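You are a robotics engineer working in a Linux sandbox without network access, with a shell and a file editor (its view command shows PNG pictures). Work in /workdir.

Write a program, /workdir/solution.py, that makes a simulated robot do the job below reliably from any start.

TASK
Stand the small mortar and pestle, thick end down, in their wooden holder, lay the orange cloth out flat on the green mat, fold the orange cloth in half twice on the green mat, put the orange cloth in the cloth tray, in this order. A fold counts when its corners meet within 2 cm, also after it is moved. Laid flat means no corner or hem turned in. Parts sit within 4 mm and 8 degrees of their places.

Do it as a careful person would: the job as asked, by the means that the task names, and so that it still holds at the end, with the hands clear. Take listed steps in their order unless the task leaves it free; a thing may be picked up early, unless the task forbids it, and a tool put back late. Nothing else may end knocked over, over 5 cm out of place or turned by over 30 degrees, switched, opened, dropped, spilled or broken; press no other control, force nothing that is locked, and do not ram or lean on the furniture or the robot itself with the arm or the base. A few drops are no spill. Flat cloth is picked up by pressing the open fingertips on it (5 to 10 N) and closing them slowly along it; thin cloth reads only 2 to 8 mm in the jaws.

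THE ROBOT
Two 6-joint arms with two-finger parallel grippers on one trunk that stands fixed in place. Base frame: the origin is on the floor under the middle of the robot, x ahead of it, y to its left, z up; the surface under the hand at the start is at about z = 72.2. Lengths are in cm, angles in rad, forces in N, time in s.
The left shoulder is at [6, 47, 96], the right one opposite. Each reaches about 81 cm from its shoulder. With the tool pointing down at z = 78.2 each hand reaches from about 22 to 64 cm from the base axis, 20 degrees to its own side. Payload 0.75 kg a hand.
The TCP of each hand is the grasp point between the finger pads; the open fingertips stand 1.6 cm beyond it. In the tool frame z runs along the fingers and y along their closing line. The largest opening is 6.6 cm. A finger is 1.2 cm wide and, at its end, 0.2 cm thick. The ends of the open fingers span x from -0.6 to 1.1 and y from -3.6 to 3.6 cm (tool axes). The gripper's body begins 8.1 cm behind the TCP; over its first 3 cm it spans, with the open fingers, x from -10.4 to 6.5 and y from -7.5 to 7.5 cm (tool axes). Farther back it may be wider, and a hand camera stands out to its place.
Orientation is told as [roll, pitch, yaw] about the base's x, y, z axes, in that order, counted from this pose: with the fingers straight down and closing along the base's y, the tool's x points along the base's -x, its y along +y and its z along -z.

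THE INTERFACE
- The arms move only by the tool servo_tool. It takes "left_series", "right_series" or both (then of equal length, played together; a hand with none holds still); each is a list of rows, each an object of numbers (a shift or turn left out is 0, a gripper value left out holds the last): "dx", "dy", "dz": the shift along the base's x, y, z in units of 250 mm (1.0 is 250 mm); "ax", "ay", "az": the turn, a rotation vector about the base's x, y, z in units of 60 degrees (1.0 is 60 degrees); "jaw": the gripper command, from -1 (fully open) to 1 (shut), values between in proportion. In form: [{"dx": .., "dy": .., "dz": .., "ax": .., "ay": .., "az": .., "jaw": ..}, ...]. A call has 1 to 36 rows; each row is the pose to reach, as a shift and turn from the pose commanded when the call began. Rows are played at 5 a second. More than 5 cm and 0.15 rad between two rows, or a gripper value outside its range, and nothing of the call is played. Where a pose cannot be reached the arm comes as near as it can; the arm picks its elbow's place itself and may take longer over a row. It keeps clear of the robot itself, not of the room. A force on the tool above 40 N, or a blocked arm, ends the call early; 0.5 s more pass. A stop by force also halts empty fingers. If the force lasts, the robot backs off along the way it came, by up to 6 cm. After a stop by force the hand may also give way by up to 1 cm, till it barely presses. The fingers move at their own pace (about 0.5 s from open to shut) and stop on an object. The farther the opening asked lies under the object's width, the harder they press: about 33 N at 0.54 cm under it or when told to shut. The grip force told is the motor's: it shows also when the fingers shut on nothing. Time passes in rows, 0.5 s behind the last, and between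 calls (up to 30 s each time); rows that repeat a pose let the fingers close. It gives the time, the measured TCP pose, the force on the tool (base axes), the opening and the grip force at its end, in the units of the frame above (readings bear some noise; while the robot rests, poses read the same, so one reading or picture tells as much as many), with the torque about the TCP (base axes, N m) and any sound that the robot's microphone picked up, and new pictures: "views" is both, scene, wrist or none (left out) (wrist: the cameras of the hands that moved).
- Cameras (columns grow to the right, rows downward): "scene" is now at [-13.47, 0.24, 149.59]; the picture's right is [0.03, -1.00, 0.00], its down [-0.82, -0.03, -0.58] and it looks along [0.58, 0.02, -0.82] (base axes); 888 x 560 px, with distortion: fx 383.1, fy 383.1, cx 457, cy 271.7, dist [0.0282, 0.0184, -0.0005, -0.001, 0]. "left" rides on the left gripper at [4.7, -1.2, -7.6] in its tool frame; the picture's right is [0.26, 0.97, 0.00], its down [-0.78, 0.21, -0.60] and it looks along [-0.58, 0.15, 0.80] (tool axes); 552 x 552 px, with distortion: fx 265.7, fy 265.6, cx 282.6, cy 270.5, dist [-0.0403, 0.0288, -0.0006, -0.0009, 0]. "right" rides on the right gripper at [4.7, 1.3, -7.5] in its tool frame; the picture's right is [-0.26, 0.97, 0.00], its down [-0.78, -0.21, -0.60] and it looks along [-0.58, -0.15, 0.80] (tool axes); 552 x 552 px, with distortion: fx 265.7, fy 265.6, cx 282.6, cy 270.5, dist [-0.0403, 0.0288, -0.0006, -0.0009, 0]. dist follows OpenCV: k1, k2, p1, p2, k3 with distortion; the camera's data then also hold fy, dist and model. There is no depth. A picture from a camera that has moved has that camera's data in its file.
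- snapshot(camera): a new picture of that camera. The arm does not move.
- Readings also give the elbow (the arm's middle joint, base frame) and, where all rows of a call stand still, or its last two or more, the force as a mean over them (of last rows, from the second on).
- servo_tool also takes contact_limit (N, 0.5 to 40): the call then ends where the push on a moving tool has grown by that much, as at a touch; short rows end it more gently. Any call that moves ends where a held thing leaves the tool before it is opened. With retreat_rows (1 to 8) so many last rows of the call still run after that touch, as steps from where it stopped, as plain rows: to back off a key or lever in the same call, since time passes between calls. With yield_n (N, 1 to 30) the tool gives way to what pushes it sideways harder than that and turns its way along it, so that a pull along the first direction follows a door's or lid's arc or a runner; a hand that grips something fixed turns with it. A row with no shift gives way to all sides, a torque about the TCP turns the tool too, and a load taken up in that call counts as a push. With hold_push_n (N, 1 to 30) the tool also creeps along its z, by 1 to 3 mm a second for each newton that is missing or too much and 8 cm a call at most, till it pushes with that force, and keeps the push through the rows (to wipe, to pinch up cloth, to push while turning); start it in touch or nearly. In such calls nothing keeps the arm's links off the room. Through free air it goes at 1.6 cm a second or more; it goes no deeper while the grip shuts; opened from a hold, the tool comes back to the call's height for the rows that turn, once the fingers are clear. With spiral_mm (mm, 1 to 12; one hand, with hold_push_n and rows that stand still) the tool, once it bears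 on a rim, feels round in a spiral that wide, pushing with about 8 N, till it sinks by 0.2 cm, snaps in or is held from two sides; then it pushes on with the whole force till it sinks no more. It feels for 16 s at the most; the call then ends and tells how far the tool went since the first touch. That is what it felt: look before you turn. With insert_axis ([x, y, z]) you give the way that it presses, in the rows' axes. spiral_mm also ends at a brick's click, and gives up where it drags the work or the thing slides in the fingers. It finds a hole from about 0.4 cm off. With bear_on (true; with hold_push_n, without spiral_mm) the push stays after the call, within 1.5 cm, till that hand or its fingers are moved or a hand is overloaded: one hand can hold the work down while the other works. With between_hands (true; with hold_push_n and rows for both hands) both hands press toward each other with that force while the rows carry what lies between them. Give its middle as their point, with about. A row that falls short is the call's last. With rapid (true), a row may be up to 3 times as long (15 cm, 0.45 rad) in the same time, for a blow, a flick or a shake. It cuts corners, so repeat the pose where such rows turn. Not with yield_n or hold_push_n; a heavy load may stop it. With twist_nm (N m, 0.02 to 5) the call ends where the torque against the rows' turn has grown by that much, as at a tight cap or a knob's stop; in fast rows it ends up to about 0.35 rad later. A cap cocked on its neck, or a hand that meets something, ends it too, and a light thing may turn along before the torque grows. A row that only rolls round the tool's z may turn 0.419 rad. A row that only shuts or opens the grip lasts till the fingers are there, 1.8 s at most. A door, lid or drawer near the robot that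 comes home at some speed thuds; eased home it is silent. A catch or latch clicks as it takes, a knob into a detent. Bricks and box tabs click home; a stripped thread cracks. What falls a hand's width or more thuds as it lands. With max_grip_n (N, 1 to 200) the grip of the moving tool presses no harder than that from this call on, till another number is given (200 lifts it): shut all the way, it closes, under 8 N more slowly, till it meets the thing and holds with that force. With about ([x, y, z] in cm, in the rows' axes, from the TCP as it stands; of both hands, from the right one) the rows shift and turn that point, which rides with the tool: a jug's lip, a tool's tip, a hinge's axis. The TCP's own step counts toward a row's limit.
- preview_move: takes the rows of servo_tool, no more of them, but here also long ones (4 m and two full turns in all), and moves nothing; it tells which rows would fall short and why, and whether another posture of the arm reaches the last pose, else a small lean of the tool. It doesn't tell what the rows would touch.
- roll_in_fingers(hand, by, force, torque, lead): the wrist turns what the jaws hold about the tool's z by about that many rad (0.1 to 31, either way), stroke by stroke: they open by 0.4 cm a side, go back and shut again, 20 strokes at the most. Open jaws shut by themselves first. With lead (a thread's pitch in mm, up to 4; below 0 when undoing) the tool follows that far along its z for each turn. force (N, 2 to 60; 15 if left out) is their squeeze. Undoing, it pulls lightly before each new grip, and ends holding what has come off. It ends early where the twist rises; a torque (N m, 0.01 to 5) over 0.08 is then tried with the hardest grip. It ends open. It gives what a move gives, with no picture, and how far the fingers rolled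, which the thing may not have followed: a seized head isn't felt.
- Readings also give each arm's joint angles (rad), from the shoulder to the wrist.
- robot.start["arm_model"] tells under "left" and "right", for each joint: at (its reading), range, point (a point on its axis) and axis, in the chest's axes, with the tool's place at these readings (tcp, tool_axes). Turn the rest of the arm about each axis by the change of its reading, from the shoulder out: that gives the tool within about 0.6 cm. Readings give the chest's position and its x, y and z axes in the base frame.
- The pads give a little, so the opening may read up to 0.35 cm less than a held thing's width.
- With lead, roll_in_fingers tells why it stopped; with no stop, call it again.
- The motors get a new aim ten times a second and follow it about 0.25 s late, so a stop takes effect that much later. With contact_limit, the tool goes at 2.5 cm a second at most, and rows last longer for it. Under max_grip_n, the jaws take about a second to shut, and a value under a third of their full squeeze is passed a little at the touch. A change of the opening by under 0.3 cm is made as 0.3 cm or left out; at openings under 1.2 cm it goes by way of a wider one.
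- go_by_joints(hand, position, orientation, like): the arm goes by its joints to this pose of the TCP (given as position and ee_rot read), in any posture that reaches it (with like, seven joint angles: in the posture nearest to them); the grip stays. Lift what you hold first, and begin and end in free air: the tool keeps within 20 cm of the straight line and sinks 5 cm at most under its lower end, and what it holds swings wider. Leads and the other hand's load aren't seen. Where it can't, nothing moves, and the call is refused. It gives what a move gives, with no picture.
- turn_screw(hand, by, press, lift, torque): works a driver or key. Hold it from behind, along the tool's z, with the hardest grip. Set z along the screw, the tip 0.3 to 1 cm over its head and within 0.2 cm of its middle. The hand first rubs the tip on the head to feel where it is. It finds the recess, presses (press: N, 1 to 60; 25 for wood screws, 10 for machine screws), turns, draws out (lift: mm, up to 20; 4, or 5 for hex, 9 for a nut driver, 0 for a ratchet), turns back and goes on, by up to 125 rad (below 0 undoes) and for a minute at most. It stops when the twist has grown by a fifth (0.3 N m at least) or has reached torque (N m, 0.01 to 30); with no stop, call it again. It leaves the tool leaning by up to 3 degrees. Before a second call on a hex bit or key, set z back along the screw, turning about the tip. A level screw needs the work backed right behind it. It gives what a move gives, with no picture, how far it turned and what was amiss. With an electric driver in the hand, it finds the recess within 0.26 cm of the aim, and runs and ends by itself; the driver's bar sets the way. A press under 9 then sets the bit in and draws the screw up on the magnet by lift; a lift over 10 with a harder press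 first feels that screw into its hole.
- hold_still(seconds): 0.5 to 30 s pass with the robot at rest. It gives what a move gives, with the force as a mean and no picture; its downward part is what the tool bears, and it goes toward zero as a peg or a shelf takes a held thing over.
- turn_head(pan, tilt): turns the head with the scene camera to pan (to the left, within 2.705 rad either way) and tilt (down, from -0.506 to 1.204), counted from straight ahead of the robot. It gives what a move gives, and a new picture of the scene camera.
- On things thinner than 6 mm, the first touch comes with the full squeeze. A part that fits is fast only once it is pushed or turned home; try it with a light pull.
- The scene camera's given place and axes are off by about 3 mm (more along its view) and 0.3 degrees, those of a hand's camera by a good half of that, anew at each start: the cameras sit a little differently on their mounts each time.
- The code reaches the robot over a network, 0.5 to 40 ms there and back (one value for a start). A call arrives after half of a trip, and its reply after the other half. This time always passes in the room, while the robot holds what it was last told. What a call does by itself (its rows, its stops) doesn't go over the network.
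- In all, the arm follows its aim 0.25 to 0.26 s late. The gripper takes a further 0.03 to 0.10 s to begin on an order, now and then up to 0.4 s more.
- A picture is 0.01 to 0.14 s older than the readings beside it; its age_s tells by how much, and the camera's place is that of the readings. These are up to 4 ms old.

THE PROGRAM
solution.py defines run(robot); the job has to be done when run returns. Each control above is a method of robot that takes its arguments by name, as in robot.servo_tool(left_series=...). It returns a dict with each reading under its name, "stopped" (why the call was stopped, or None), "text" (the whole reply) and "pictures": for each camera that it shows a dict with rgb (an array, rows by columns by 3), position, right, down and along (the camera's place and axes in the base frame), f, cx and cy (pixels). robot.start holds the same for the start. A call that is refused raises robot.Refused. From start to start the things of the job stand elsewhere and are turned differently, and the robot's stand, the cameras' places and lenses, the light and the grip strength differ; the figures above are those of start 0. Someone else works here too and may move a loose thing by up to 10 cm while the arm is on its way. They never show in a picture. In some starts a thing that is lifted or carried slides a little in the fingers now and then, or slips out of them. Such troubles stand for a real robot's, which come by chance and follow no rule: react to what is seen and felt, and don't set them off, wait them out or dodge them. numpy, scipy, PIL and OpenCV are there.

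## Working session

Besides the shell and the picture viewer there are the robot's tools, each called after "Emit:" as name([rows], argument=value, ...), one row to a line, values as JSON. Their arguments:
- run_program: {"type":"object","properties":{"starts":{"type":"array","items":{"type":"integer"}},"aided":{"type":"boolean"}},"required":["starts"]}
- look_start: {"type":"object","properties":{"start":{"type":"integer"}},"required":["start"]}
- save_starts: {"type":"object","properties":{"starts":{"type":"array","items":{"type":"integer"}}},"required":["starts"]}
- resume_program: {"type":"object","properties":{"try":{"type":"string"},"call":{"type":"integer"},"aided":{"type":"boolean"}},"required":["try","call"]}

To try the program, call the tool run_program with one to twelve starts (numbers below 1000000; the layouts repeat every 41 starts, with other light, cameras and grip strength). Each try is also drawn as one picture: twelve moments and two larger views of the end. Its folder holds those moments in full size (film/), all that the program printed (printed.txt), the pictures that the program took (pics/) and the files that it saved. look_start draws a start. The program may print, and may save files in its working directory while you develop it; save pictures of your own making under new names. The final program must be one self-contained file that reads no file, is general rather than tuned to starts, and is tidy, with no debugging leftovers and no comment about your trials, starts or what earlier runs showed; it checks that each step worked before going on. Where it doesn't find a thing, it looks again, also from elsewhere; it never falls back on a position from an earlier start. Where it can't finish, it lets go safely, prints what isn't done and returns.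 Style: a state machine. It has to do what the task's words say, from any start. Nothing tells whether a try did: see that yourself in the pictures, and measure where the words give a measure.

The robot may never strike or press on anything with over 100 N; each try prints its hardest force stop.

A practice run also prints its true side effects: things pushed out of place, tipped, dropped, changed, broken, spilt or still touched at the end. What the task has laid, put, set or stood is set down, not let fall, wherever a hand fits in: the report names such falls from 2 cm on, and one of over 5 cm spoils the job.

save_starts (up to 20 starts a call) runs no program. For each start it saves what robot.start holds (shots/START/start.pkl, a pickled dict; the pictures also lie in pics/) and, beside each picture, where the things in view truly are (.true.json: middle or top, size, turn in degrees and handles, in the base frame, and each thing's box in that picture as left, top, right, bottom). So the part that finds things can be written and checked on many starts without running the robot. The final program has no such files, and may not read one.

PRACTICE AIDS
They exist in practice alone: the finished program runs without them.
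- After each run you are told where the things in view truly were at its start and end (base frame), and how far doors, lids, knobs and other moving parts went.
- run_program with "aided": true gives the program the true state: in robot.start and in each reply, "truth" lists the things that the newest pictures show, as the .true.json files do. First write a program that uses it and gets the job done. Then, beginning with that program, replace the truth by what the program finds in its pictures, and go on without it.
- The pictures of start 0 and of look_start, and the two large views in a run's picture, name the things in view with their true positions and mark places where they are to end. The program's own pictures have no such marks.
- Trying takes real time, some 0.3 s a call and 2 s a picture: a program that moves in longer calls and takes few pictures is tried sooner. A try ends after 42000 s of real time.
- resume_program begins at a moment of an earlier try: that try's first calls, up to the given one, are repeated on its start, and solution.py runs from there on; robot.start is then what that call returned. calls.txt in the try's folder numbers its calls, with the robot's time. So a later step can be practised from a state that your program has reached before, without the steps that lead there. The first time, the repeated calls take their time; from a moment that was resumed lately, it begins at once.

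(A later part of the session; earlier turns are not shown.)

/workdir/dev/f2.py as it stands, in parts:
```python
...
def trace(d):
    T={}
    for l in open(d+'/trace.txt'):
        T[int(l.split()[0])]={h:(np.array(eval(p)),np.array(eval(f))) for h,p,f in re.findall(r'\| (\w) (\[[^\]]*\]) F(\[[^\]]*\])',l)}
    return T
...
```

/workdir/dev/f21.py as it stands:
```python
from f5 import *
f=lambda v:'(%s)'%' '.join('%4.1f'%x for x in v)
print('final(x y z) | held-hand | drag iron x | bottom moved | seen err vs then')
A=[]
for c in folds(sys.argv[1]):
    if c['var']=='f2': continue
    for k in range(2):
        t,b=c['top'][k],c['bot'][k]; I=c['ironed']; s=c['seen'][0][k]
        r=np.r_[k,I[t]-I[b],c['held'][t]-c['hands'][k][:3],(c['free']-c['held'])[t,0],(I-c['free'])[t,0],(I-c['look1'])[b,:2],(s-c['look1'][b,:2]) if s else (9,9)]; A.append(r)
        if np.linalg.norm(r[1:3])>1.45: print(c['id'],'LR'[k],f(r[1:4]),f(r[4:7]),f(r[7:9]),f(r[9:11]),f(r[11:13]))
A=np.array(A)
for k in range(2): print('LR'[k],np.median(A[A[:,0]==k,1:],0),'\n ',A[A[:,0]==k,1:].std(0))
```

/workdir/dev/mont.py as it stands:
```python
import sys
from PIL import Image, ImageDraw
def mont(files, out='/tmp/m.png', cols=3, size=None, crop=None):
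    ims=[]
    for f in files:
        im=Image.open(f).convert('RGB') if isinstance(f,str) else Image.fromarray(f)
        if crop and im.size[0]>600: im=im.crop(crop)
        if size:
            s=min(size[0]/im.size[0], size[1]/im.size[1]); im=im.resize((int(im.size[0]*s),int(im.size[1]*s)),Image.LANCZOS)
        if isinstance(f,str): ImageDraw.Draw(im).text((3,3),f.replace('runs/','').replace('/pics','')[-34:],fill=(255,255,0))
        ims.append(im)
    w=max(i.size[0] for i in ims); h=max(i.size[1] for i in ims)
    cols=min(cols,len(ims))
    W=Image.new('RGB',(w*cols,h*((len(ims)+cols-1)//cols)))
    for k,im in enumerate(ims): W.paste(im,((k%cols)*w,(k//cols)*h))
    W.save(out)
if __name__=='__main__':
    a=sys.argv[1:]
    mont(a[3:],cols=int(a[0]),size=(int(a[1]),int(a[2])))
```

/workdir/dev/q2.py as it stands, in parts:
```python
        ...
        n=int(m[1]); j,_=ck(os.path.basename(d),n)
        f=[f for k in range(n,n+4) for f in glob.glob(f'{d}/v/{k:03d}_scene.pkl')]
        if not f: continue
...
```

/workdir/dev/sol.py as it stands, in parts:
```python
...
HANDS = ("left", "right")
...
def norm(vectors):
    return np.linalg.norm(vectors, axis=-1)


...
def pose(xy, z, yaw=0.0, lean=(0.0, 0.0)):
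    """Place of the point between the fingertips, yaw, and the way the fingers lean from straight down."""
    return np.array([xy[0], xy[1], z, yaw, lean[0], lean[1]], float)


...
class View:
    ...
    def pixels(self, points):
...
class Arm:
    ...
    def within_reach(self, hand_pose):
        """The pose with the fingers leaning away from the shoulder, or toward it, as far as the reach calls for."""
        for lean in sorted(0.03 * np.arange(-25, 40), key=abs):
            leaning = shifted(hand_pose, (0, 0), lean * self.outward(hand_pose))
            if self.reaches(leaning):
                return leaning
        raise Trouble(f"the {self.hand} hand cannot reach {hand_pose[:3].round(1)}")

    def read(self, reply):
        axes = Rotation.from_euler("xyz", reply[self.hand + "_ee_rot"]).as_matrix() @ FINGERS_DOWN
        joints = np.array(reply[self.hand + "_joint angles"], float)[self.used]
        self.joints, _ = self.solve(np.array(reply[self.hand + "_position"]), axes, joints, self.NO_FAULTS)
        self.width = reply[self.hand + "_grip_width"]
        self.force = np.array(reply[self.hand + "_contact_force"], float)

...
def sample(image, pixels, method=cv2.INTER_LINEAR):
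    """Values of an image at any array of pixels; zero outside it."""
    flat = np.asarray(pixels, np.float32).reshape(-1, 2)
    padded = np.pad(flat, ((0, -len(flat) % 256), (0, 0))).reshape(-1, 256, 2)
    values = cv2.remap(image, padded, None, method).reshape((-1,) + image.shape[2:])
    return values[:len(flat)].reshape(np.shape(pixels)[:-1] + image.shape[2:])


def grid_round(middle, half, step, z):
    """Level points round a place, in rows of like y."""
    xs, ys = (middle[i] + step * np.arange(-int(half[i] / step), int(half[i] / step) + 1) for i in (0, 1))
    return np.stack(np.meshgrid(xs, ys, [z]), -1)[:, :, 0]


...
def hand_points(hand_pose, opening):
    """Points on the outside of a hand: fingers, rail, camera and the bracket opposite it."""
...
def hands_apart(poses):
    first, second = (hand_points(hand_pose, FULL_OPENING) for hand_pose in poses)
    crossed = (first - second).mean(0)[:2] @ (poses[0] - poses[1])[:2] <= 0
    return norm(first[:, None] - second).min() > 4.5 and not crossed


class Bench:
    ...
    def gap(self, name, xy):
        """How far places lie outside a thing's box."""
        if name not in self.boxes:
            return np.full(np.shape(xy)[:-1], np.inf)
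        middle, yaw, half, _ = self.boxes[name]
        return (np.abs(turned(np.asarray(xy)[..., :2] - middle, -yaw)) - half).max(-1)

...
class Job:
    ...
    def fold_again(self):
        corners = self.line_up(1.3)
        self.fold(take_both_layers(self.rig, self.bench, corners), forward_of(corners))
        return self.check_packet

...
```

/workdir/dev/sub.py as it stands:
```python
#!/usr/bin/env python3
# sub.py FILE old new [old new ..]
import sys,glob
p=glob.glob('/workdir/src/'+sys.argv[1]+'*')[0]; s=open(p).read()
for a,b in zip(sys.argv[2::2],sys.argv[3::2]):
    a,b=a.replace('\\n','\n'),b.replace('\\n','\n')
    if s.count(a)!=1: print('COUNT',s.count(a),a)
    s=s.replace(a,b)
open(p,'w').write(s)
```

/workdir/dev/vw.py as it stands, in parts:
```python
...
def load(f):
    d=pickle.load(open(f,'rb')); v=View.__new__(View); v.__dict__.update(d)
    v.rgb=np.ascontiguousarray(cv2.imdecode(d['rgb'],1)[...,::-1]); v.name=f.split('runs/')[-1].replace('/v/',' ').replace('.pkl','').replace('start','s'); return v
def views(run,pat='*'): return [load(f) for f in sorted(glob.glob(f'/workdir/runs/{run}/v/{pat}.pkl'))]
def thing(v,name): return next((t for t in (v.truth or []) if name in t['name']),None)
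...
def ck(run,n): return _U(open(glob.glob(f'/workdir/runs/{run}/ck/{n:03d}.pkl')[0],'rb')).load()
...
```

View /tmp/m.png

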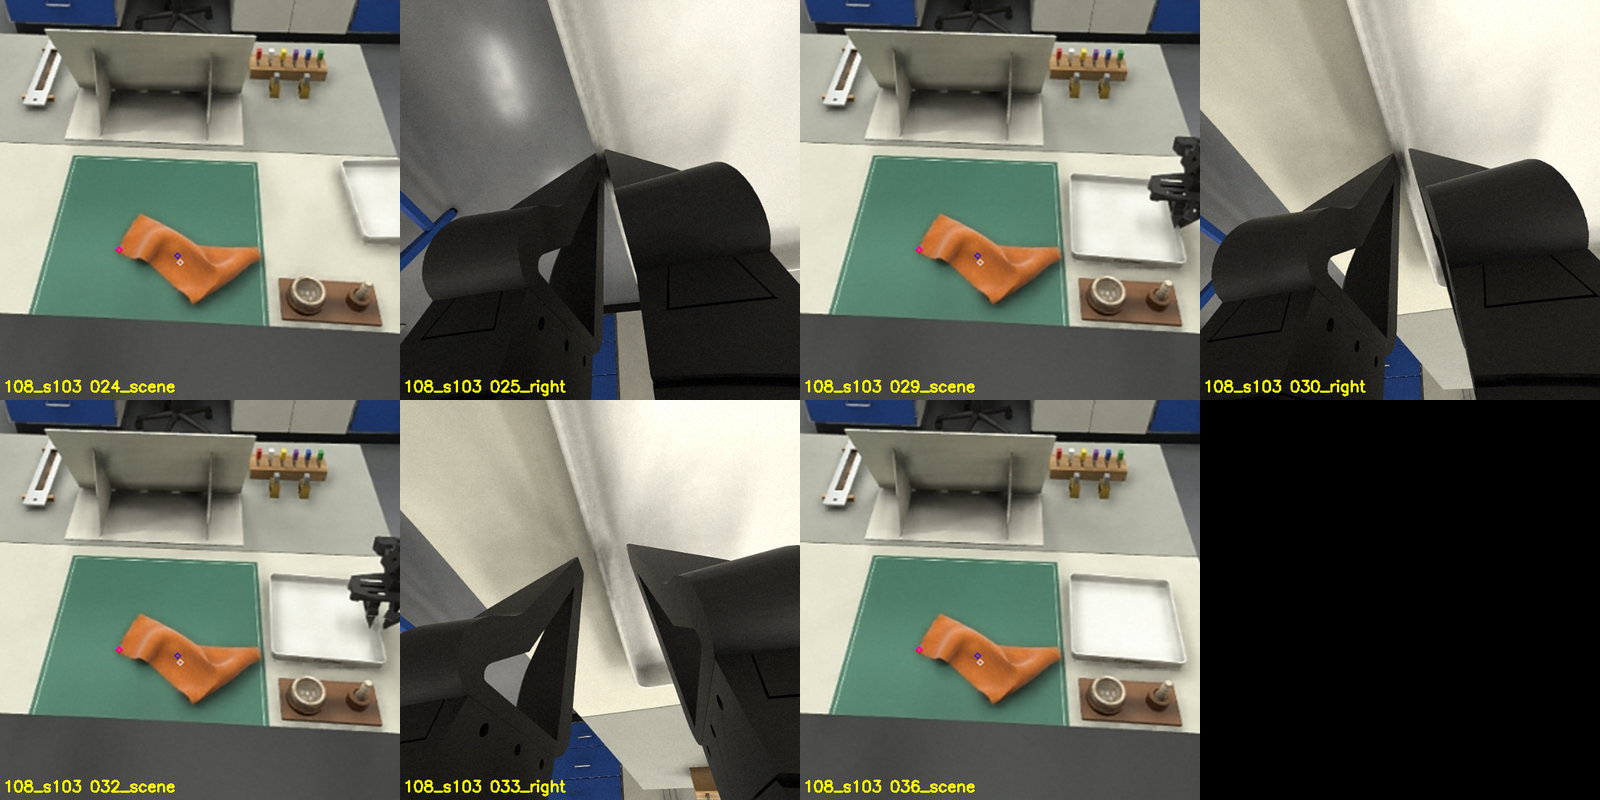

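```bash
cd /workdir; python3 dev/sub.py 80 'touch_down(rig, {"right": start}, 2.6)' 'touch_down(rig, {"right": start}, 3.5)' 'let_go(rig, "right", 2.6)' 'let_go(rig, "right", 2.5)' '(entry + 5 * way, 3.2, 0.0)' '(entry + 4 * way, 3.2, 0.0)' '@ way > 4.5:' '@ way > 3.5:'; cd dev; cat > q4.py <<'E'
from vw import *
V=views('103_start105','1711*')+views('103_start105','170[08]*')+views('103_start105','15[012][0-9]*')
print([v.name for v in V]); v=V[0]; print(v.hands, hands_apart([v.hands[h][0] for h in HANDS]))
a,b=(hand_points(v.hands[h][0],v.hands[h][1]) for h in HANDS); print(norm(a[:,None]-b).min())
mont([v.rgb[130:400,320:640] if 'scene' in v.name else v.rgb for v in V],cols=4,size=(470,400))
E
python3 q4.py;  awk '/^\[(15[012][0-9]) /' ../runs/103_start105/log.txt | cut -c1-250
```

```text
['103_s105 1711_scene', '103_s105 1700_left', '103_s105 1708_left', '103_s105 1501_right', '103_s105 1503_scene', '103_s105 1504_scene', '103_s105 1510_scene', '103_s105 1512_right', '103_s105 1521_scene', '103_s105 1524_right', '103_s105 1526_scene']
{'left': (array([32.55,  3.32, 74.27, -1.65,  0.53, -0.27]), 6.59), 'right': (array([35.92, -3.78, 79.65, -1.61,  0.02,  0.45]), 0.2)} False
3.0974156840962617
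[1501 t=3063 r=7923]   edge_depths  [41.78, -5.76] [1.0, 0.02, 0.0, -1.0] -> [0.7, 0.45] 
[1501 t=3063 r=7923]   layer_ends   [26.21, -5.83, 41.87, -5.46, 41.8, 9.93, 26.21, 10.11] 1 -> [41.76, -5.55, 41.62, -5.74, 41.08, -5.33] 
[1501 t=3063 r=7923]   corner_gap [41.76, -5.55, 41.62, -5.74, 41.08, -5.33] [] -> 0.72 ([(2, 1, 0.1, 0.2, 0.5), (3, 1, 0.0, -0.1, 0.8), (0, 1, -0.2, 0.1, 0.9)], 0.9)
[1501 t=3063 r=7923] checkpoint put_in_tray
[1503 t=3067 r=7928]   find_tray   -> [[42.16, -29.46], -0.16] 
[1504 t=3067 r=7930] LOOK 245 [[15.71, 15.33, 15.59, 15.95], [-0.34, -0.18, -0.05, -0.48]] ([[41.7, 9.5, 73.2], [41.9, 9.4, 72.3], [42.0, 9.6, 72.8], [41.9, 9.3, 73.1]], 0.26, 73.7)
[1504 t=3067 r=7930] PAIRS [(2, 1, 0.1, 0.2, 0.5), (3, 1, 0.0, -0.1, 0.8), (0, 1, -0.2, 0.1, 0.9)] 0.9
[1508 t=3078 r=7970]   twirl   [34.03, 2.18] [36.35, -3.76] 1.14 -> None 
[1510 t=3082 r=7979]   tip_near   [39.18, -14.38] -> [40.52, -14.04] 
[1512 t=3085 r=7982]   tip_near   [40.52, -14.04] -> [39.9, -13.82] 
[1515 t=3096 r=8044]   work_fingers  [3.7, 3.24, 2.78, 2.31, 1.85, 1.39, 0.92, 0.46, 0.0] 5.0 -> None ([('r', 0.41, None)], [3.0])
[1516 t=3098 r=8053]   take_hems   [('P', 'r', [40.38, -12.0], [0.26, -0.97], -0.02, 1)] -> None 
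[1517 t=3102 r=8083]   carry  -> None [('r', 0.37, None)]
[1519 t=3105 r=8096] checkpoint check_tray
[1521 t=3107 r=8099] LOOK 247 [[14.21, 16.26, 17.2, 15.7], [-0.45, -0.41, -1.85, -1.19]] ([[37.7, -21.7, 73.3], [36.2, -20.0, 72.5], [36.6, -20.0, 73.6], [37.6, -20.4, 73.8]], 0.27, 75.0)
[1521 t=3107 r=8099] PAIRS [(0, 1, 1.5, -1.7, 0.8), (2, 1, 0.4, 0.0, 1.1), (3, 1, 1.4, -0.4, 1.3)] 2.4
[1521 t=3107 r=8099] checkpoint check_corners
[1524 t=3112 r=8104]   edge_depths  [36.28, -20.02] [-0.98, 0.19, 0.14, 0.99] -> [2.1, 1.75] 
[1524 t=3112 r=8104]   layer_ends   [32.74, -34.66, 46.62, -37.72, 51.83, -22.32, 34.93, -19.12] 3 -> [36.57, -20.4, 36.73, -20.22, 38.09, -22.14] 
[1524 t=3112 r=8104]   corner_gap [36.57, -20.4, 36.73, -20.22, 38.09, -22.14] [] -> 2.35 ([(0, 1, 1.5, -1.7, 0.8), (2, 1, 0.4, 0.0, 1.1), (3, 1, 1.4, -0.4, 1.3)], 2.4)
[1525 t=3115 r=8106] checkpoint judge_cloth
[1526 t=3115 r=8107] LOOK 261 [[14.7, 16.69, 17.65, 16.14], [-0.58, -0.47, -1.94, -1.19]] ([[37.7, -21.7, 73.3], [36.2, -20.0, 72.5], [36.6, -20.0, 73.6], [37.6, -20.4, 73.8]], 0.27, 75.0)
[1526 t=3115 r=8107] PAIRS [(0, 1, 1.5, -1.7, 0.8), (2, 1, 0.4, 0.0, 1.1), (3, 1, 1.4, -0.4, 1.3)] 2.4
[1526 t=3115 r=8107] checkpoint draw_out
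[1529 t=3129 r=8182]   work_fingers  [6.6, 6.0, 5.4, 4.8, 4.2, 3.6, 3.0, 2.4, 1.8, 1.2, 0.6, 0.0] 5.0 -> None ([('r', 0.67, None)], [])
```

View /tmp/m.png

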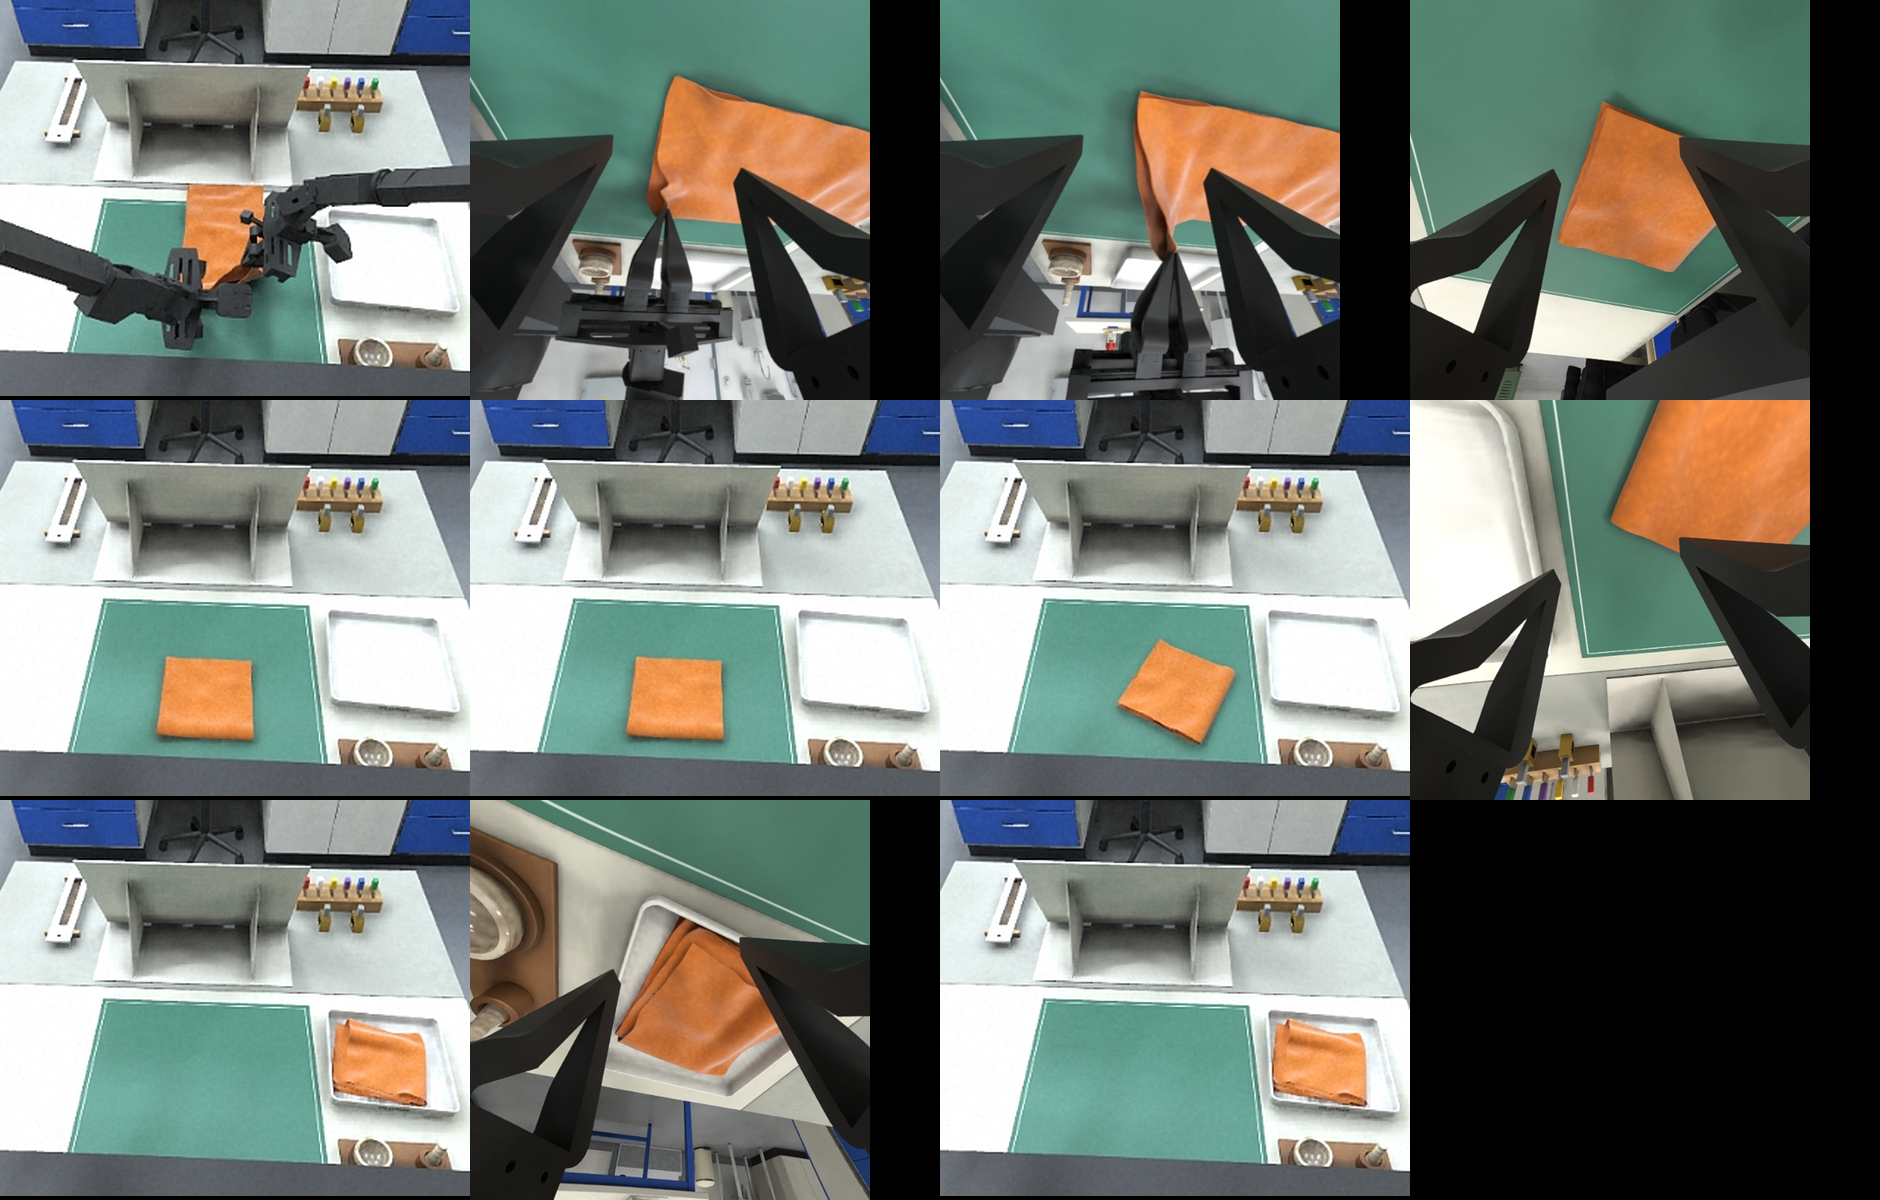

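```bash
cd /workdir/dev; cat > q5.py <<'E'
from vw import *
import re
num=lambda f:int(os.path.basename(f).split('_')[0])
for p in sys.argv[1:]:
  for d in sorted(glob.glob('/workdir/runs/'+p)):
    L=open(d+'/log.txt').read(); cks=[(int(m[1]),m[2]) for m in re.finditer(r'\[(\d+) .*checkpoint (\w+)',L)]; last={}
    for f in sorted(glob.glob(d+'/v/*.pkl'),key=num):
        T=pickle.load(open(f,'rb'))['truth'] or []
        for t in T:
            if 'middle' not in t or t['name']=='orange cloth' or 'cream' in t['name']: continue
            p=np.array(t['middle']); k=t['name']
            if k in last and 0.45<norm(p-last[k][1]) and sum(x['name']==k and 'middle' in x for x in T)==1 and norm(p-last[k][1])<30: print(os.path.basename(d),k,last[k][0],num(f),(p-last[k][1]).round(1),[s for (n,s),(n2,_) in zip(cks,cks[1:]) if n2>last[k][0] and n<num(f)])
            last[k]=num(f),p
E
python3 q5.py '101*' '102*' '103*' | cut -c1-200 | head -40
```

```text
(no output)
```

```bash
cd /workdir/dev; python3 - <<'E'
import pickle
from vw import *
for t in views('103_start105','1503*')[0].truth: print({k:v for k,v in t.items() if k!='own_corners'})
E
sed -i "s/if 'middle' not in t or t\['name'\]/t.setdefault('middle',t.get('top'))\n            if t['middle'] is None or t['name']/; s/ and sum(x\['name'\]==k and 'middle' in x for x in T)==1//; s/p=np.array(t\['middle'\])/p=np.array(t['middle'][:2])/" q5.py;  python3 q5.py '101*' '102*' '103*' | cut -c1-200 | head -40
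```

```text
{'name': 'small cream mortar', 'centre': [23.1, -24.2, 74.5], 'size': [5.6, 5.6, 3.4], 'yaw': -112.0, 'tilt': 0, 'foot_top_z': [72.8, 76.2]}
{'name': 'small cream pestle', 'centre': [23.1, -33.3, 76.3], 'size': [2.0, 2.0, 7.0], 'yaw': 51.0, 'tilt': 0, 'foot_top_z': [72.8, 79.8]}
{'name': 'orange cloth', 'centre': [34.3, 2.1, 72.6], 'corners': [[42.0, 9.6, 72.8], [26.2, 9.7, 73.1], [26.1, -6.1, 72.8], [41.8, -6.1, 72.3]], 'top_z': 73.7, 'lies_open': 0.26}
{'name': 'green mat', 'top': [36.5, 3.0, 72.2], 'size': [42.0, 40.0], 'yaw': -90.0}
{'name': 'cloth tray', 'top': [42.8, -30.6, 72.4], 'size': [20.2, 19.7], 'yaw': -94.0}
{'name': 'wooden mortar holder', 'centre': [23.0, -28.5, 73.7], 'size': [17.0, 8.0, 3.4], 'yaw': -90.0, 'tilt': 0, 'foot_top_z': [72.0, 75.4]}
{'name': 'cloth tray', 'centre': [42.8, -30.6, 73.2], 'size': [21.0, 20.5, 2.5], 'yaw': -94.0, 'tilt': 0, 'foot_top_z': [72.0, 74.5]}
102_start67 cloth tray 565 574 [ 2.  -0.7] ['fold_again', 'check_packet']
103_start103 cloth tray 383 392 [  6.5 -18.1] ['put_in_tray', 'check_tray']
103_start105 cloth tray 905 914 [ 2.8 -1.1] ['fold_again', 'check_packet']
```

```bash
cd /workdir/dev; sed -i "s/t.get('top'))/t.get('top',t.get('centre')))/" q5.py; python3 q5.py '101*' '102*' '103*' | cut -c1-170 | grep -v seat_piece | head; awk '/^\[(90[3-9]|91[0-4]) /' ../runs/103_start105/log.txt | cut -c1-220;  grep "^90[3-9]\|^91[0-4]" ../runs/103_start105/trace.txt; cat > q6.py <<'E'
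from vw import *
import re
R=[]
for p in sys.argv[1:]:
  for d in sorted(glob.glob('/workdir/runs/'+p)):
    L=open(d+'/log.txt').read()
    for m in re.finditer(r'\[(\d+) [^\n]*checkpoint (fold_again|fold_once)(?:(?!checkpoint).)*?HANDS ([^\n]*)',L,re.S):
        b=ck(os.path.basename(d),int(m[1]))[0].bench; H=np.array(eval(m[3])); P=hand_points(H[1],0)[4:]; P=P[norm(P-H[1][:3])>6]
        g=[np.maximum(b.gap(k,P),P[:,2]-z) for k,z in(('tray',74.5),('holder',76.2))]
        R.append((round(g[0].min(),1),round(g[1].min(),1),os.path.basename(d),m[1],m[2],b.mat[:2].round(),H[1],P[g[0].argmin()].round(1),round(P[:,2].min(),1)))
for k in (0,1):
    for r in sorted(R,key=lambda r:r[k])[:6]: print(*r)
    print()
for r in R:
    if r[2][-3:] in('t67','105') and r[4]=='fold_again': print(*r)
E
python3 q6.py '101*' '102*' '103*'
```

```text
101_start229 brass foil cassette 196 196 [ 0.  -7.5] ['lay_from_side']
101_start229 brass foil cassette 196 212 [0.  7.5] ['lay_from_side', 'judge_cloth', 'spread', 'lay_from_side']
101_start229 brass foil cassette 212 212 [ 0.  -7.5] ['lay_from_side']
101_start229 brass foil cassette 212 224 [0.  7.5] ['lay_from_side', 'judge_cloth', 'spread', 'spread']
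101_start229 brass foil cassette 224 224 [ 0.  -7.5] ['spread']
101_start229 brass foil cassette 224 225 [0.  7.5] ['spread']
101_start229 brass foil cassette 225 225 [ 0.  -7.5] ['spread']
101_start229 brass foil cassette 225 232 [0.  7.5] ['spread']
101_start229 brass foil cassette 232 232 [ 0.  -7.5] ['spread']
101_start229 brass foil cassette 232 239 [0.  7.5] ['spread', 'lay_from_side']
[903 t=1789 r=4292]   carry  -> None [('l', 0.25, (1, [2.4, 0.1, -0.0])), ('r', 0.19, None)]
[904 t=1789 r=4292]   tip_near   [41.78, 7.76] 6.0 -> [42.33, 8.29] 
[905 t=1789 r=4293]   tip_near   [41.72, -7.5] 6.0 -> [44.73, -6.38] 
[905 t=1789 r=4293] SEEN [[42.33, 8.29], [44.73, -6.38]]
[905 t=1789 r=4293] TC look1 [[42.5, 7.8, 72.3], [26.0, 7.6, 84.0], [25.4, 7.8, 86.0], [41.1, 8.0, 73.4]]
[906 t=1792 r=4309]   carry  -> None [('l', 0.25, (1, [1.9, -0.9, -0.1])), ('r', 0.18, None)]
[910 t=1795 r=4324] TC look2 [[42.6, 7.8, 72.3], [39.3, 7.5, 74.0], [40.5, 8.2, 75.3], [41.1, 8.1, 73.2]]
[910 t=1795 r=4324] TC held [[42.6, 7.8, 72.3], [39.3, 7.5, 74.0], [40.5, 8.2, 75.3], [41.1, 8.1, 73.2]]
[910 t=1795 r=4324] HANDS [[40.16, 5.52, 74.33, -1.57, -0.62, -0.46], [41.4, -4.07, 74.7, -1.58, -0.61, 0.67]]
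[912 t=1798 r=4337]   slip_out  [1.0, 0.0] -> None ([[42.6, 7.8, 72.3], [40.5, 8.0, 73.1], [42.6, 8.1, 73.2], [41.1, 8.2, 73.1]], 0.26, 74.8)
[912 t=1798 r=4337] TC free [[42.6, 7.8, 72.3], [40.5, 8.0, 73.1], [42.6, 8.1, 73.2], [41.1, 8.2, 73.1]]
[912 t=1798 r=4337] checkpoint check_packet
[914 t=1803 r=4342] LOOK 243 [[15.41, 15.29, 15.82, 16.05], [-0.54, -0.16, -0.41, -0.68]] ([[42.6, 7.8, 72.3], [40.5, 8.0, 73.1], [42.6, 8.1, 73.2], [41.1, 8.2, 73.1]], 0.26, 74.8)
[914 t=1803 r=4342] PAIRS [(1, 0, -2.1, 0.2, 0.8), (3, 0, -1.5, 0.4, 0.8), (2, 0, 0.0, 0.3, 0.9)] 2.3
903 servo_tool 1789.0 | l [25.68, 4.98, 86.2] F[-1.1, 3.1, 3.2] w0.25 | r [25.57, -5.81, 86.43] F[-3.7, -7.4, 1.7] w0.19 
904 snapshot None left
905 snapshot None right
906 servo_tool 1792.1 | l [41.7, 5.75, 75.66] F[-16.1, 9.6, 5.3] w0.25 | r [41.89, -5.35, 74.7] F[-14.0, -8.7, 8.7] w0.18 
907 servo_tool 1792.9 | l [41.46, 5.72, 75.55] F[17.4, -10.9, -7.9] w0.25 | r [41.83, -5.37, 74.73] F[9.7, 8.8, 9.3] w0.18 
908 servo_tool 1793.8 | l [41.52, 5.43, 75.94] F[11.8, -8.2, -5.9] w0.25 | r [41.74, -5.42, 74.66] F[-1.7, 1.2, 16.2] w0.18 
909 servo_tool 1794.6 | r [41.71, -5.42, 74.61] F[9.8, 8.2, 15.6] w0.18 
910 servo_tool 1795.3 | r [41.59, -5.5, 74.63] F[-7.9, -2.2, 23.7] w0.18 
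911 servo_tool 1796.4 | l [40.89, 5.49, 76.3] F[17.3, -11.1, -7.4] w1.65 | r [41.08, -5.7, 75.08] F[8.1, 10.1, 10.2] w1.61 
912 servo_tool 1798.2 | l [44.62, 5.54, 77.92] F[-16.9, 9.8, 4.2] w1.65 | r [44.46, -6.27, 75.16] F[-15.9, -7.3, 15.6] w1.61 
913 servo_tool 1803.0 | l [28.48, 43.04, 99.9] F[7.1, -1.0, 1.0] w1.65 | r [28.63, -45.6, 98.23] F[8.4, 2.0, 1.0] w1.61 
914 snapshot None scene
-1.8 6.3 101_start246 1673 fold_again [42.  8.] [40.67 -1.48 74.38 -1.59 -0.57  0.74] [ 45.7 -15.8  72.7] 72.7
-1.6 7.1 102_start63 399 fold_again [41.  8.] [40.44 -2.72 74.38 -1.58 -0.62  0.7 ] [ 45.9 -16.9  72.9] 72.9
-1.6 7.2 102_start63 974 fold_again [41.  8.] [40.64 -2.41 74.25 -1.59 -0.61  0.7 ] [ 46.  -16.7  72.9] 72.9
-1.5 7.4 101_start232 772 fold_again [41.  8.] [40.2  -2.72 74.28 -1.55 -0.62  0.68] [ 46.  -16.8  73. ] 73.0
-1.5 7.2 102_start141 1046 fold_again [42.  8.] [40.43 -3.   74.45 -1.58 -0.62  0.7 ] [ 45.9 -17.2  73. ] 73.0
-1.5 7.2 102_start63 825 fold_again [41.  8.] [40.89 -2.81 74.3  -1.6  -0.59  0.71] [ 46.  -17.1  73. ] 73.0

-1.8 6.3 101_start246 1673 fold_again [42.  8.] [40.67 -1.48 74.38 -1.59 -0.57  0.74] [ 45.7 -15.8  72.7] 72.7
-1.3 6.7 101_start246 714 fold_again [42.  8.] [40.07 -2.77 74.32 -1.54 -0.63  0.66] [ 46.1 -16.7  73.2] 73.2
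-1.3 6.9 101_start229 589 fold_again [41.  8.] [39.83 -2.8  74.33 -1.61 -0.63  0.68] [ 45.1 -17.1  73.2] 73.2
-1.2 6.9 101_start229 1419 fold_again [41.  8.] [39.93 -3.64 74.13 -1.58 -0.65  0.64] [ 45.8 -17.7  73.3] 73.3
-1.2 6.9 102_start65 474 fold_again [41.  8.] [40.38 -3.08 74.37 -1.58 -0.63  0.67] [ 46.  -17.2  73.3] 73.3
-1.1 7.0 101_start229 1248 fold_again [41.  8.] [40.33 -3.42 74.38 -1.59 -0.64  0.66] [ 45.9 -17.6  73.4] 73.4

0.7 7.4 102_start67 530 fold_again [42.  3.] [40.54 -3.56 74.55 -1.6  -0.63  0.67] [ 46.  -17.8  73.5] 73.5
0.3 7.5 102_start67 688 fold_again [42.  3.] [39.99 -3.97 74.42 -1.63 -0.66  0.63] [ 45.4 -18.2  73.9] 73.9
-0.3 7.3 102_start67 1371 fold_again [42.  3.] [40.35 -4.47 74.25 -1.65 -0.65  0.65] [ 45.5 -18.8  73.6] 73.6
-0.8 12.4 103_start105 872 fold_again [36.  3.] [41.4  -4.07 74.7  -1.58 -0.61  0.67] [ 47.  -18.3  73.7] 73.7
-1.0 11.9 103_start105 1437 fold_again [36.  3.] [40.7  -3.56 74.39 -1.62 -0.63  0.68] [ 45.9 -17.9  73.3] 73.3Traceback (most recent call last):
  File "/workdir/dev/q5.py", line 13, in <module>
    if k in last and 0.45<norm(p-last[k][1]) and norm(p-last[k][1])<30: print(os.path.basename(d),k,last[k][0],num(f),(p-last[k][1]).round(1),[s for (n,s),(n2,_) in zip(cks,cks[1:]) if n2>last[k][0] and n<num(f)])
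                                                                        ~~~~~^^^^^^^^^^^^^^^^^^^^^^^^^^^^^^^^^^^^^^^^^^^^^^^^^^^^^^^^^^^^^^^^^^^^^^^^^^^^^^^^^^^^^^^^^^^^^^^^^^^^^^^^^^^^^^^^^^^^^^^^^^^^^^^^^^^^^^^^
BrokenPipeError: [Errno 32] Broken pipe
```

```bash
cd /workdir/dev; cat > q7.py <<'E'
from vw import *
j,_=ck('103_start105',872); R,Lf=j.rig.arms['right'],j.rig.arms['left']
def low(p): P=hand_points(p,0); return P[norm(P-p[:3])>6][:,2].min().round(1)
for lean,tilt in ((0.45,0.8),(0.45,0.6),(0.35,0.6),(0.35,0.5),(0.3,0.55),(0.3,0.45),(0.2,0.5)):
    out=[]
    for x,y in ((40,-5),(40.5,-3.5),(41.5,-1.5)):
        p=R.within_reach(pose((x,y),74.3,-1.57,(-tilt,lean))); q=R.within_reach(p+pose((3,0),1.8)); l=Lf.within_reach(pose((x-1,y+9.6),74.3,-1.57,(-0.8,-0.25)))
        a,b=(hand_points(e,1.6) for e in (p,l)); k=norm(a-p[:3])>6
        out+=[p[4:].round(2),low(p),low(q),norm(a[k][:,None]-b).min().round(1),'|']
    print(lean,tilt,*out)
print(low(l),l)
# fold 1
for h,A,s in(('r',R,-1),('l',Lf,1)):
  for yaw in(1.57,-1.57):
    for y in (7,14,21):
        p=A.within_reach(pose((40.5,s*y),74.1,yaw,(-0.8,-s*0.06))); print(h,yaw,y,p[4:].round(2),low(p),low(A.within_reach(p+pose((3,0),1.8))),end=' ; ')
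    print()
E
python3 q7.py; cat > q8.py <<'E'
from vw import *
import re
for d in sorted(glob.glob('/workdir/runs/103*')):
    L=open(d+'/log.txt').read(); T={int(l.split()[0]):l for l in open(d+'/trace.txt')}
    for m in re.finditer(r'checkpoint fold_again(?:(?!checkpoint).)*?\[(\d+) [^\n]*HANDS ([^\n]*)',L,re.S):
        n=int(m[1]); f=[re.search(r'\| r \[.*, ([\d.]+)\] F\[.*, ([-\d.]+)\]',T[k]) for k in (n,n+1,n+2)]
        p=np.array(eval(m[2]))[1];P=hand_points(p,0)
        print(d[-3:],P[norm(P-p[:3])>6][:,2].min().round(1),[x and x.groups() for x in f])
E
python3 q8.py
```

```text
0.45 0.8 [-0.67  0.61] 73.7 74.9 4.2 | [-0.63  0.66] 73.3 74.5 4.0 | [-0.56  0.76] 72.4 73.3 4.8 |
0.45 0.6 [-0.6   0.45] 76.3 77.8 2.8 | [-0.58  0.47] 76.1 77.4 2.4 | [-0.51  0.57] 75.3 76.5 3.0 |
0.35 0.6 [-0.58  0.37] 77.0 78.8 2.5 | [-0.54  0.42] 77.1 78.3 2.0 | [-0.47  0.52] 76.3 77.4 2.6 |
0.35 0.5 [-0.5   0.35] 78.0 79.9 2.1 | [-0.5   0.35] 78.0 79.6 1.8 | [-0.44  0.42] 77.7 78.7 2.0 |
0.3 0.55 [-0.55  0.3 ] 77.7 79.8 2.2 | [-0.51  0.35] 77.8 79.3 1.8 | [-0.44  0.44] 77.4 78.6 2.1 |
0.3 0.45 [-0.45  0.3 ] 78.7 80.7 2.1 | [-0.45  0.3 ] 78.7 80.5 1.9 | [-0.39  0.37] 78.7 79.8 2.1 |
0.2 0.5 [-0.5  0.2] 78.6 80.9 1.4 | [-0.44  0.27] 78.9 80.9 2.0 | [-0.39  0.34] 79.1 80.1 2.1 |
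76.1 [40.5   8.1  74.3  -1.57 -0.66 -0.41]
r 1.57 7 [-0.58  0.31] 77.2 79.3 ; r 1.57 14 [-0.71  0.14] 76.2 78.7 ; r 1.57 21 [-0.8   0.06] 75.4 77.7 ; 
r -1.57 7 [-0.58  0.31] 77.0 79.2 ; r -1.57 14 [-0.71  0.14] 76.2 78.5 ; r -1.57 21 [-0.8   0.06] 75.3 77.6 ; 
l 1.57 7 [-0.58 -0.31] 77.0 79.2 ; l 1.57 14 [-0.71 -0.14] 76.2 78.6 ; l 1.57 21 [-0.8  -0.06] 75.3 77.6 ; 
l -1.57 7 [-0.58 -0.31] 77.2 79.3 ; l -1.57 14 [-0.71 -0.14] 76.2 78.7 ; l -1.57 21 [-0.8  -0.06] 75.4 77.7 ; 
102 73.5 [None, ('74.67', '-7.2'), ('76.4', '1.6')]
103 74.3 [('75.45', '5.0'), ('75.68', '-8.6'), ('77.35', '4.4')]
104 73.2 [('75.43', '-7.2'), ('75.53', '-7.7'), ('77.45', '3.7')]
105 73.7 [('74.63', '23.7'), ('75.08', '10.2'), ('75.16', '15.6')]
105 73.3 [None, ('74.69', '-7.1'), ('76.24', '5.7')]
106 73.3 [None, ('75.48', '-8.7'), ('77.35', '4.9')]
107 73.7 [('75.48', '4.4'), ('75.81', '-9.4'), ('77.5', '3.9')]
108 73.6 [('74.78', '6.4'), ('74.83', '-3.5'), ('75.81', '3.7')]
109 73.3 [('73.71', '-6.3'), ('74.01', '-8.6'), ('75.61', '5.4')]
110 73.2 [('77.12', '5.3'), ('77.31', '-7.4'), ('79.15', '4.7')]
111 73.3 [('76.51', '4.8'), ('76.76', '-7.4'), ('78.61', '5.3')]
111 73.6 [('76.42', '5.4'), ('76.87', '-7.3'), ('78.51', '4.6')]
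142 73.4 [('74.36', '5.4'), ('74.41', '-8.3'), ('75.93', '2.4')]
143 73.6 [None, ('74.69', '-8.0'), ('76.38', '3.9')]
```

```bash
cd /workdir; python3 dev/sub.py 80 'paths[pinch.hand].append(pinch.posed(crease + share * gone * ahead, z, tilt))' 'xy = crease + share * gone * ahead\n                paths[pinch.hand].append(pinch.posed(xy, z, min(tilt, MOST_SLANT - pinch.lean)))' 'FOLD_INSET = 1.6\n' 'FOLD_INSET = 1.6\nMOST_SLANT = 1.05\n'
cd dev; python3 q5.py '101*' '102*' '103*' 2>/dev/null | grep -v "cassette" | cut -c1-170 | head -20; python3 f21.py '103*' | tail -12; cat tm.py | head -20; python3 tm.py '103*'
```

```text
102_start67 cloth tray 565 574 [ 2.  -0.7] ['fold_again', 'check_packet']
103_start103 cloth tray 383 392 [  6.5 -18.1] ['put_in_tray', 'check_tray']
103_start104 wooden mortar holder 86 103 [-0.1 -0.5] ['seat_piece', 'check_seat']
103_start105 cloth tray 905 914 [ 2.8 -1.1] ['fold_again', 'check_packet']
final(x y z) | held-hand | drag iron x | bottom moved | seen err vs then
104@316 L ( 1.5 -0.7 -0.7) ( 0.9  1.7  0.5) ( 1.9  0.7) ( 0.7  0.2) ( 0.7  0.1)
105@277 L ( 1.8 -1.1 -0.6) ( 1.0  0.9  0.8) ( 2.5  0.0) ( 0.1  0.1) ( 0.9  0.2)
105@416 L ( 1.1 -1.0 -0.3) ( 0.2  1.6 -0.0) ( 2.4  0.6) (-0.1 -0.1) (-0.2  0.4)
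110@312 L (-1.0 -1.4  0.2) (-0.3 -0.2  0.6) ( 1.9 -1.0) (-0.2 -0.3) ( 0.7 -0.2)
110@474 L ( 2.2 -1.5  0.0) (-0.1  2.0  0.7) ( 2.4 -0.1) (-0.3  0.0) ( 1.4 -0.8)
L [ 0.  -0.6  0.2  0.5  0.9  0.7  1.4  0.   0.  -0.1  0.2  0.1] 
  [0.8 0.4 0.6 0.7 0.7 0.5 0.7 0.5 0.5 0.2 0.5 0.3]
R [-0.3  0.   0.2  0.8 -1.4  0.8  1.  -0.1 -0.1  0.2  0.4  0.1] 
  [0.5 0.4 0.4 0.7 0.7 0.4 0.7 0.4 0.5 0.2 0.6 0.3]
import sys,glob,re,collections,numpy as np
S=collections.defaultdict(list)
for d in sorted(glob.glob('/workdir/runs/'+sys.argv[1])):
    c=[(m[4],int(m[1]),int(m[2]),int(m[3])) for l in open(d+'/log.txt') if (m:=re.match(r'\[(\d+) t=(\d+) r=(\d+)\] checkpoint (\w+)',l))]
    for a,b in zip(c,c[1:]): S[a[0]].append(np.subtract(b[1:],a[1:]))
for k,v in S.items():
    if np.sum(v,0)[2]>300: print(k,len(v),np.mean(v,0).round(),np.sum(v,0)[2])
set_up 12 [27. 32. 47.] 569
find_piece 67 [5. 7. 9.] 618
relay_piece 30 [20. 23. 30.] 888
seat_piece 25 [33. 33. 44.] 1108
judge_cloth 218 [2. 4. 6.] 1325
draw_out 35 [ 7. 15. 49.] 1716
lay_from_tip 37 [ 5. 15. 60.] 2226
spread 154 [ 6. 15. 49.] 7471
lay_from_side 110 [ 6. 15. 65.] 7101
fold_once 25 [ 20.  35. 110.] 2746
check_strip 25 [20. 45. 74.] 1860
fold_again 15 [ 40.  63. 229.] 3441
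check_packet 14 [22. 46. 77.] 1076
put_in_tray 12 [ 18.  42. 144.] 1730
smooth 55 [15. 33. 71.] 3924
```

```bash
cd /workdir/dev; python3 f21.py '102*' | tail -4; cat > q9.py <<'E'
from vw import *
import re
run,a,b=sys.argv[1],int(sys.argv[2]),int(sys.argv[3]); d='/workdir/runs/'+run
L=open(d+'/log.txt').read(); cks=[(int(m[1]),m[2]) for m in re.finditer(r'\[(\d+) .*checkpoint (\w+)',L)]; ims=[]
bench=ck(run,cks[-1][0])[0].bench
for (n,s),(n2,s2) in zip(cks,cks[1:]):
    if s!='judge_cloth' or not a<=n<=b: continue
    f=[f for k in range(n,n+4) for f in glob.glob(f'{d}/v/{k:03d}_scene.pkl')]
    if not f: continue
    v=load(f[0]); g=grid_round((42,4),(24,24),0.2,72.3); im=np.ascontiguousarray(sample(v.rgb,v.pixels(g)).transpose(1,0,2)[::-1,::-1])
    px=lambda p:(int(120-(p[1]-4)*5),int(120-(p[0]-42)*5))
    t=thing(v,'orange cloth')
    for c,col in zip(t['own_corners'],((255,0,0),(0,0,255),(255,255,255),(255,0,255))): cv2.circle(im,px(c),3,col,1)
    cv2.putText(im,f"{n} {s2[:6]} {t['lies_open']}",(2,234),0,0.55,(255,255,0),1); ims.append(im)
mont(ims[:40],cols=8,size=(240,240))
E
python3 q9.py 103_start111 0 1100
```

```text
L [-0.3 -0.2  0.2  1.   1.3  0.7  0.8  0.1  0.1  0.   0.3  0.1] 
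  [0.9 0.5 0.5 0.6 0.6 0.5 0.7 0.8 0.5 0.3 0.6 0.4]
R [-0.3  0.3  0.4  0.8 -1.4  0.6  1.  -0.1  0.   0.1  0.2 -0. ] 
  [0.8 0.6 0.5 0.5 0.6 0.5 0.6 0.4 0.4 0.2 0.6 0.4]
```

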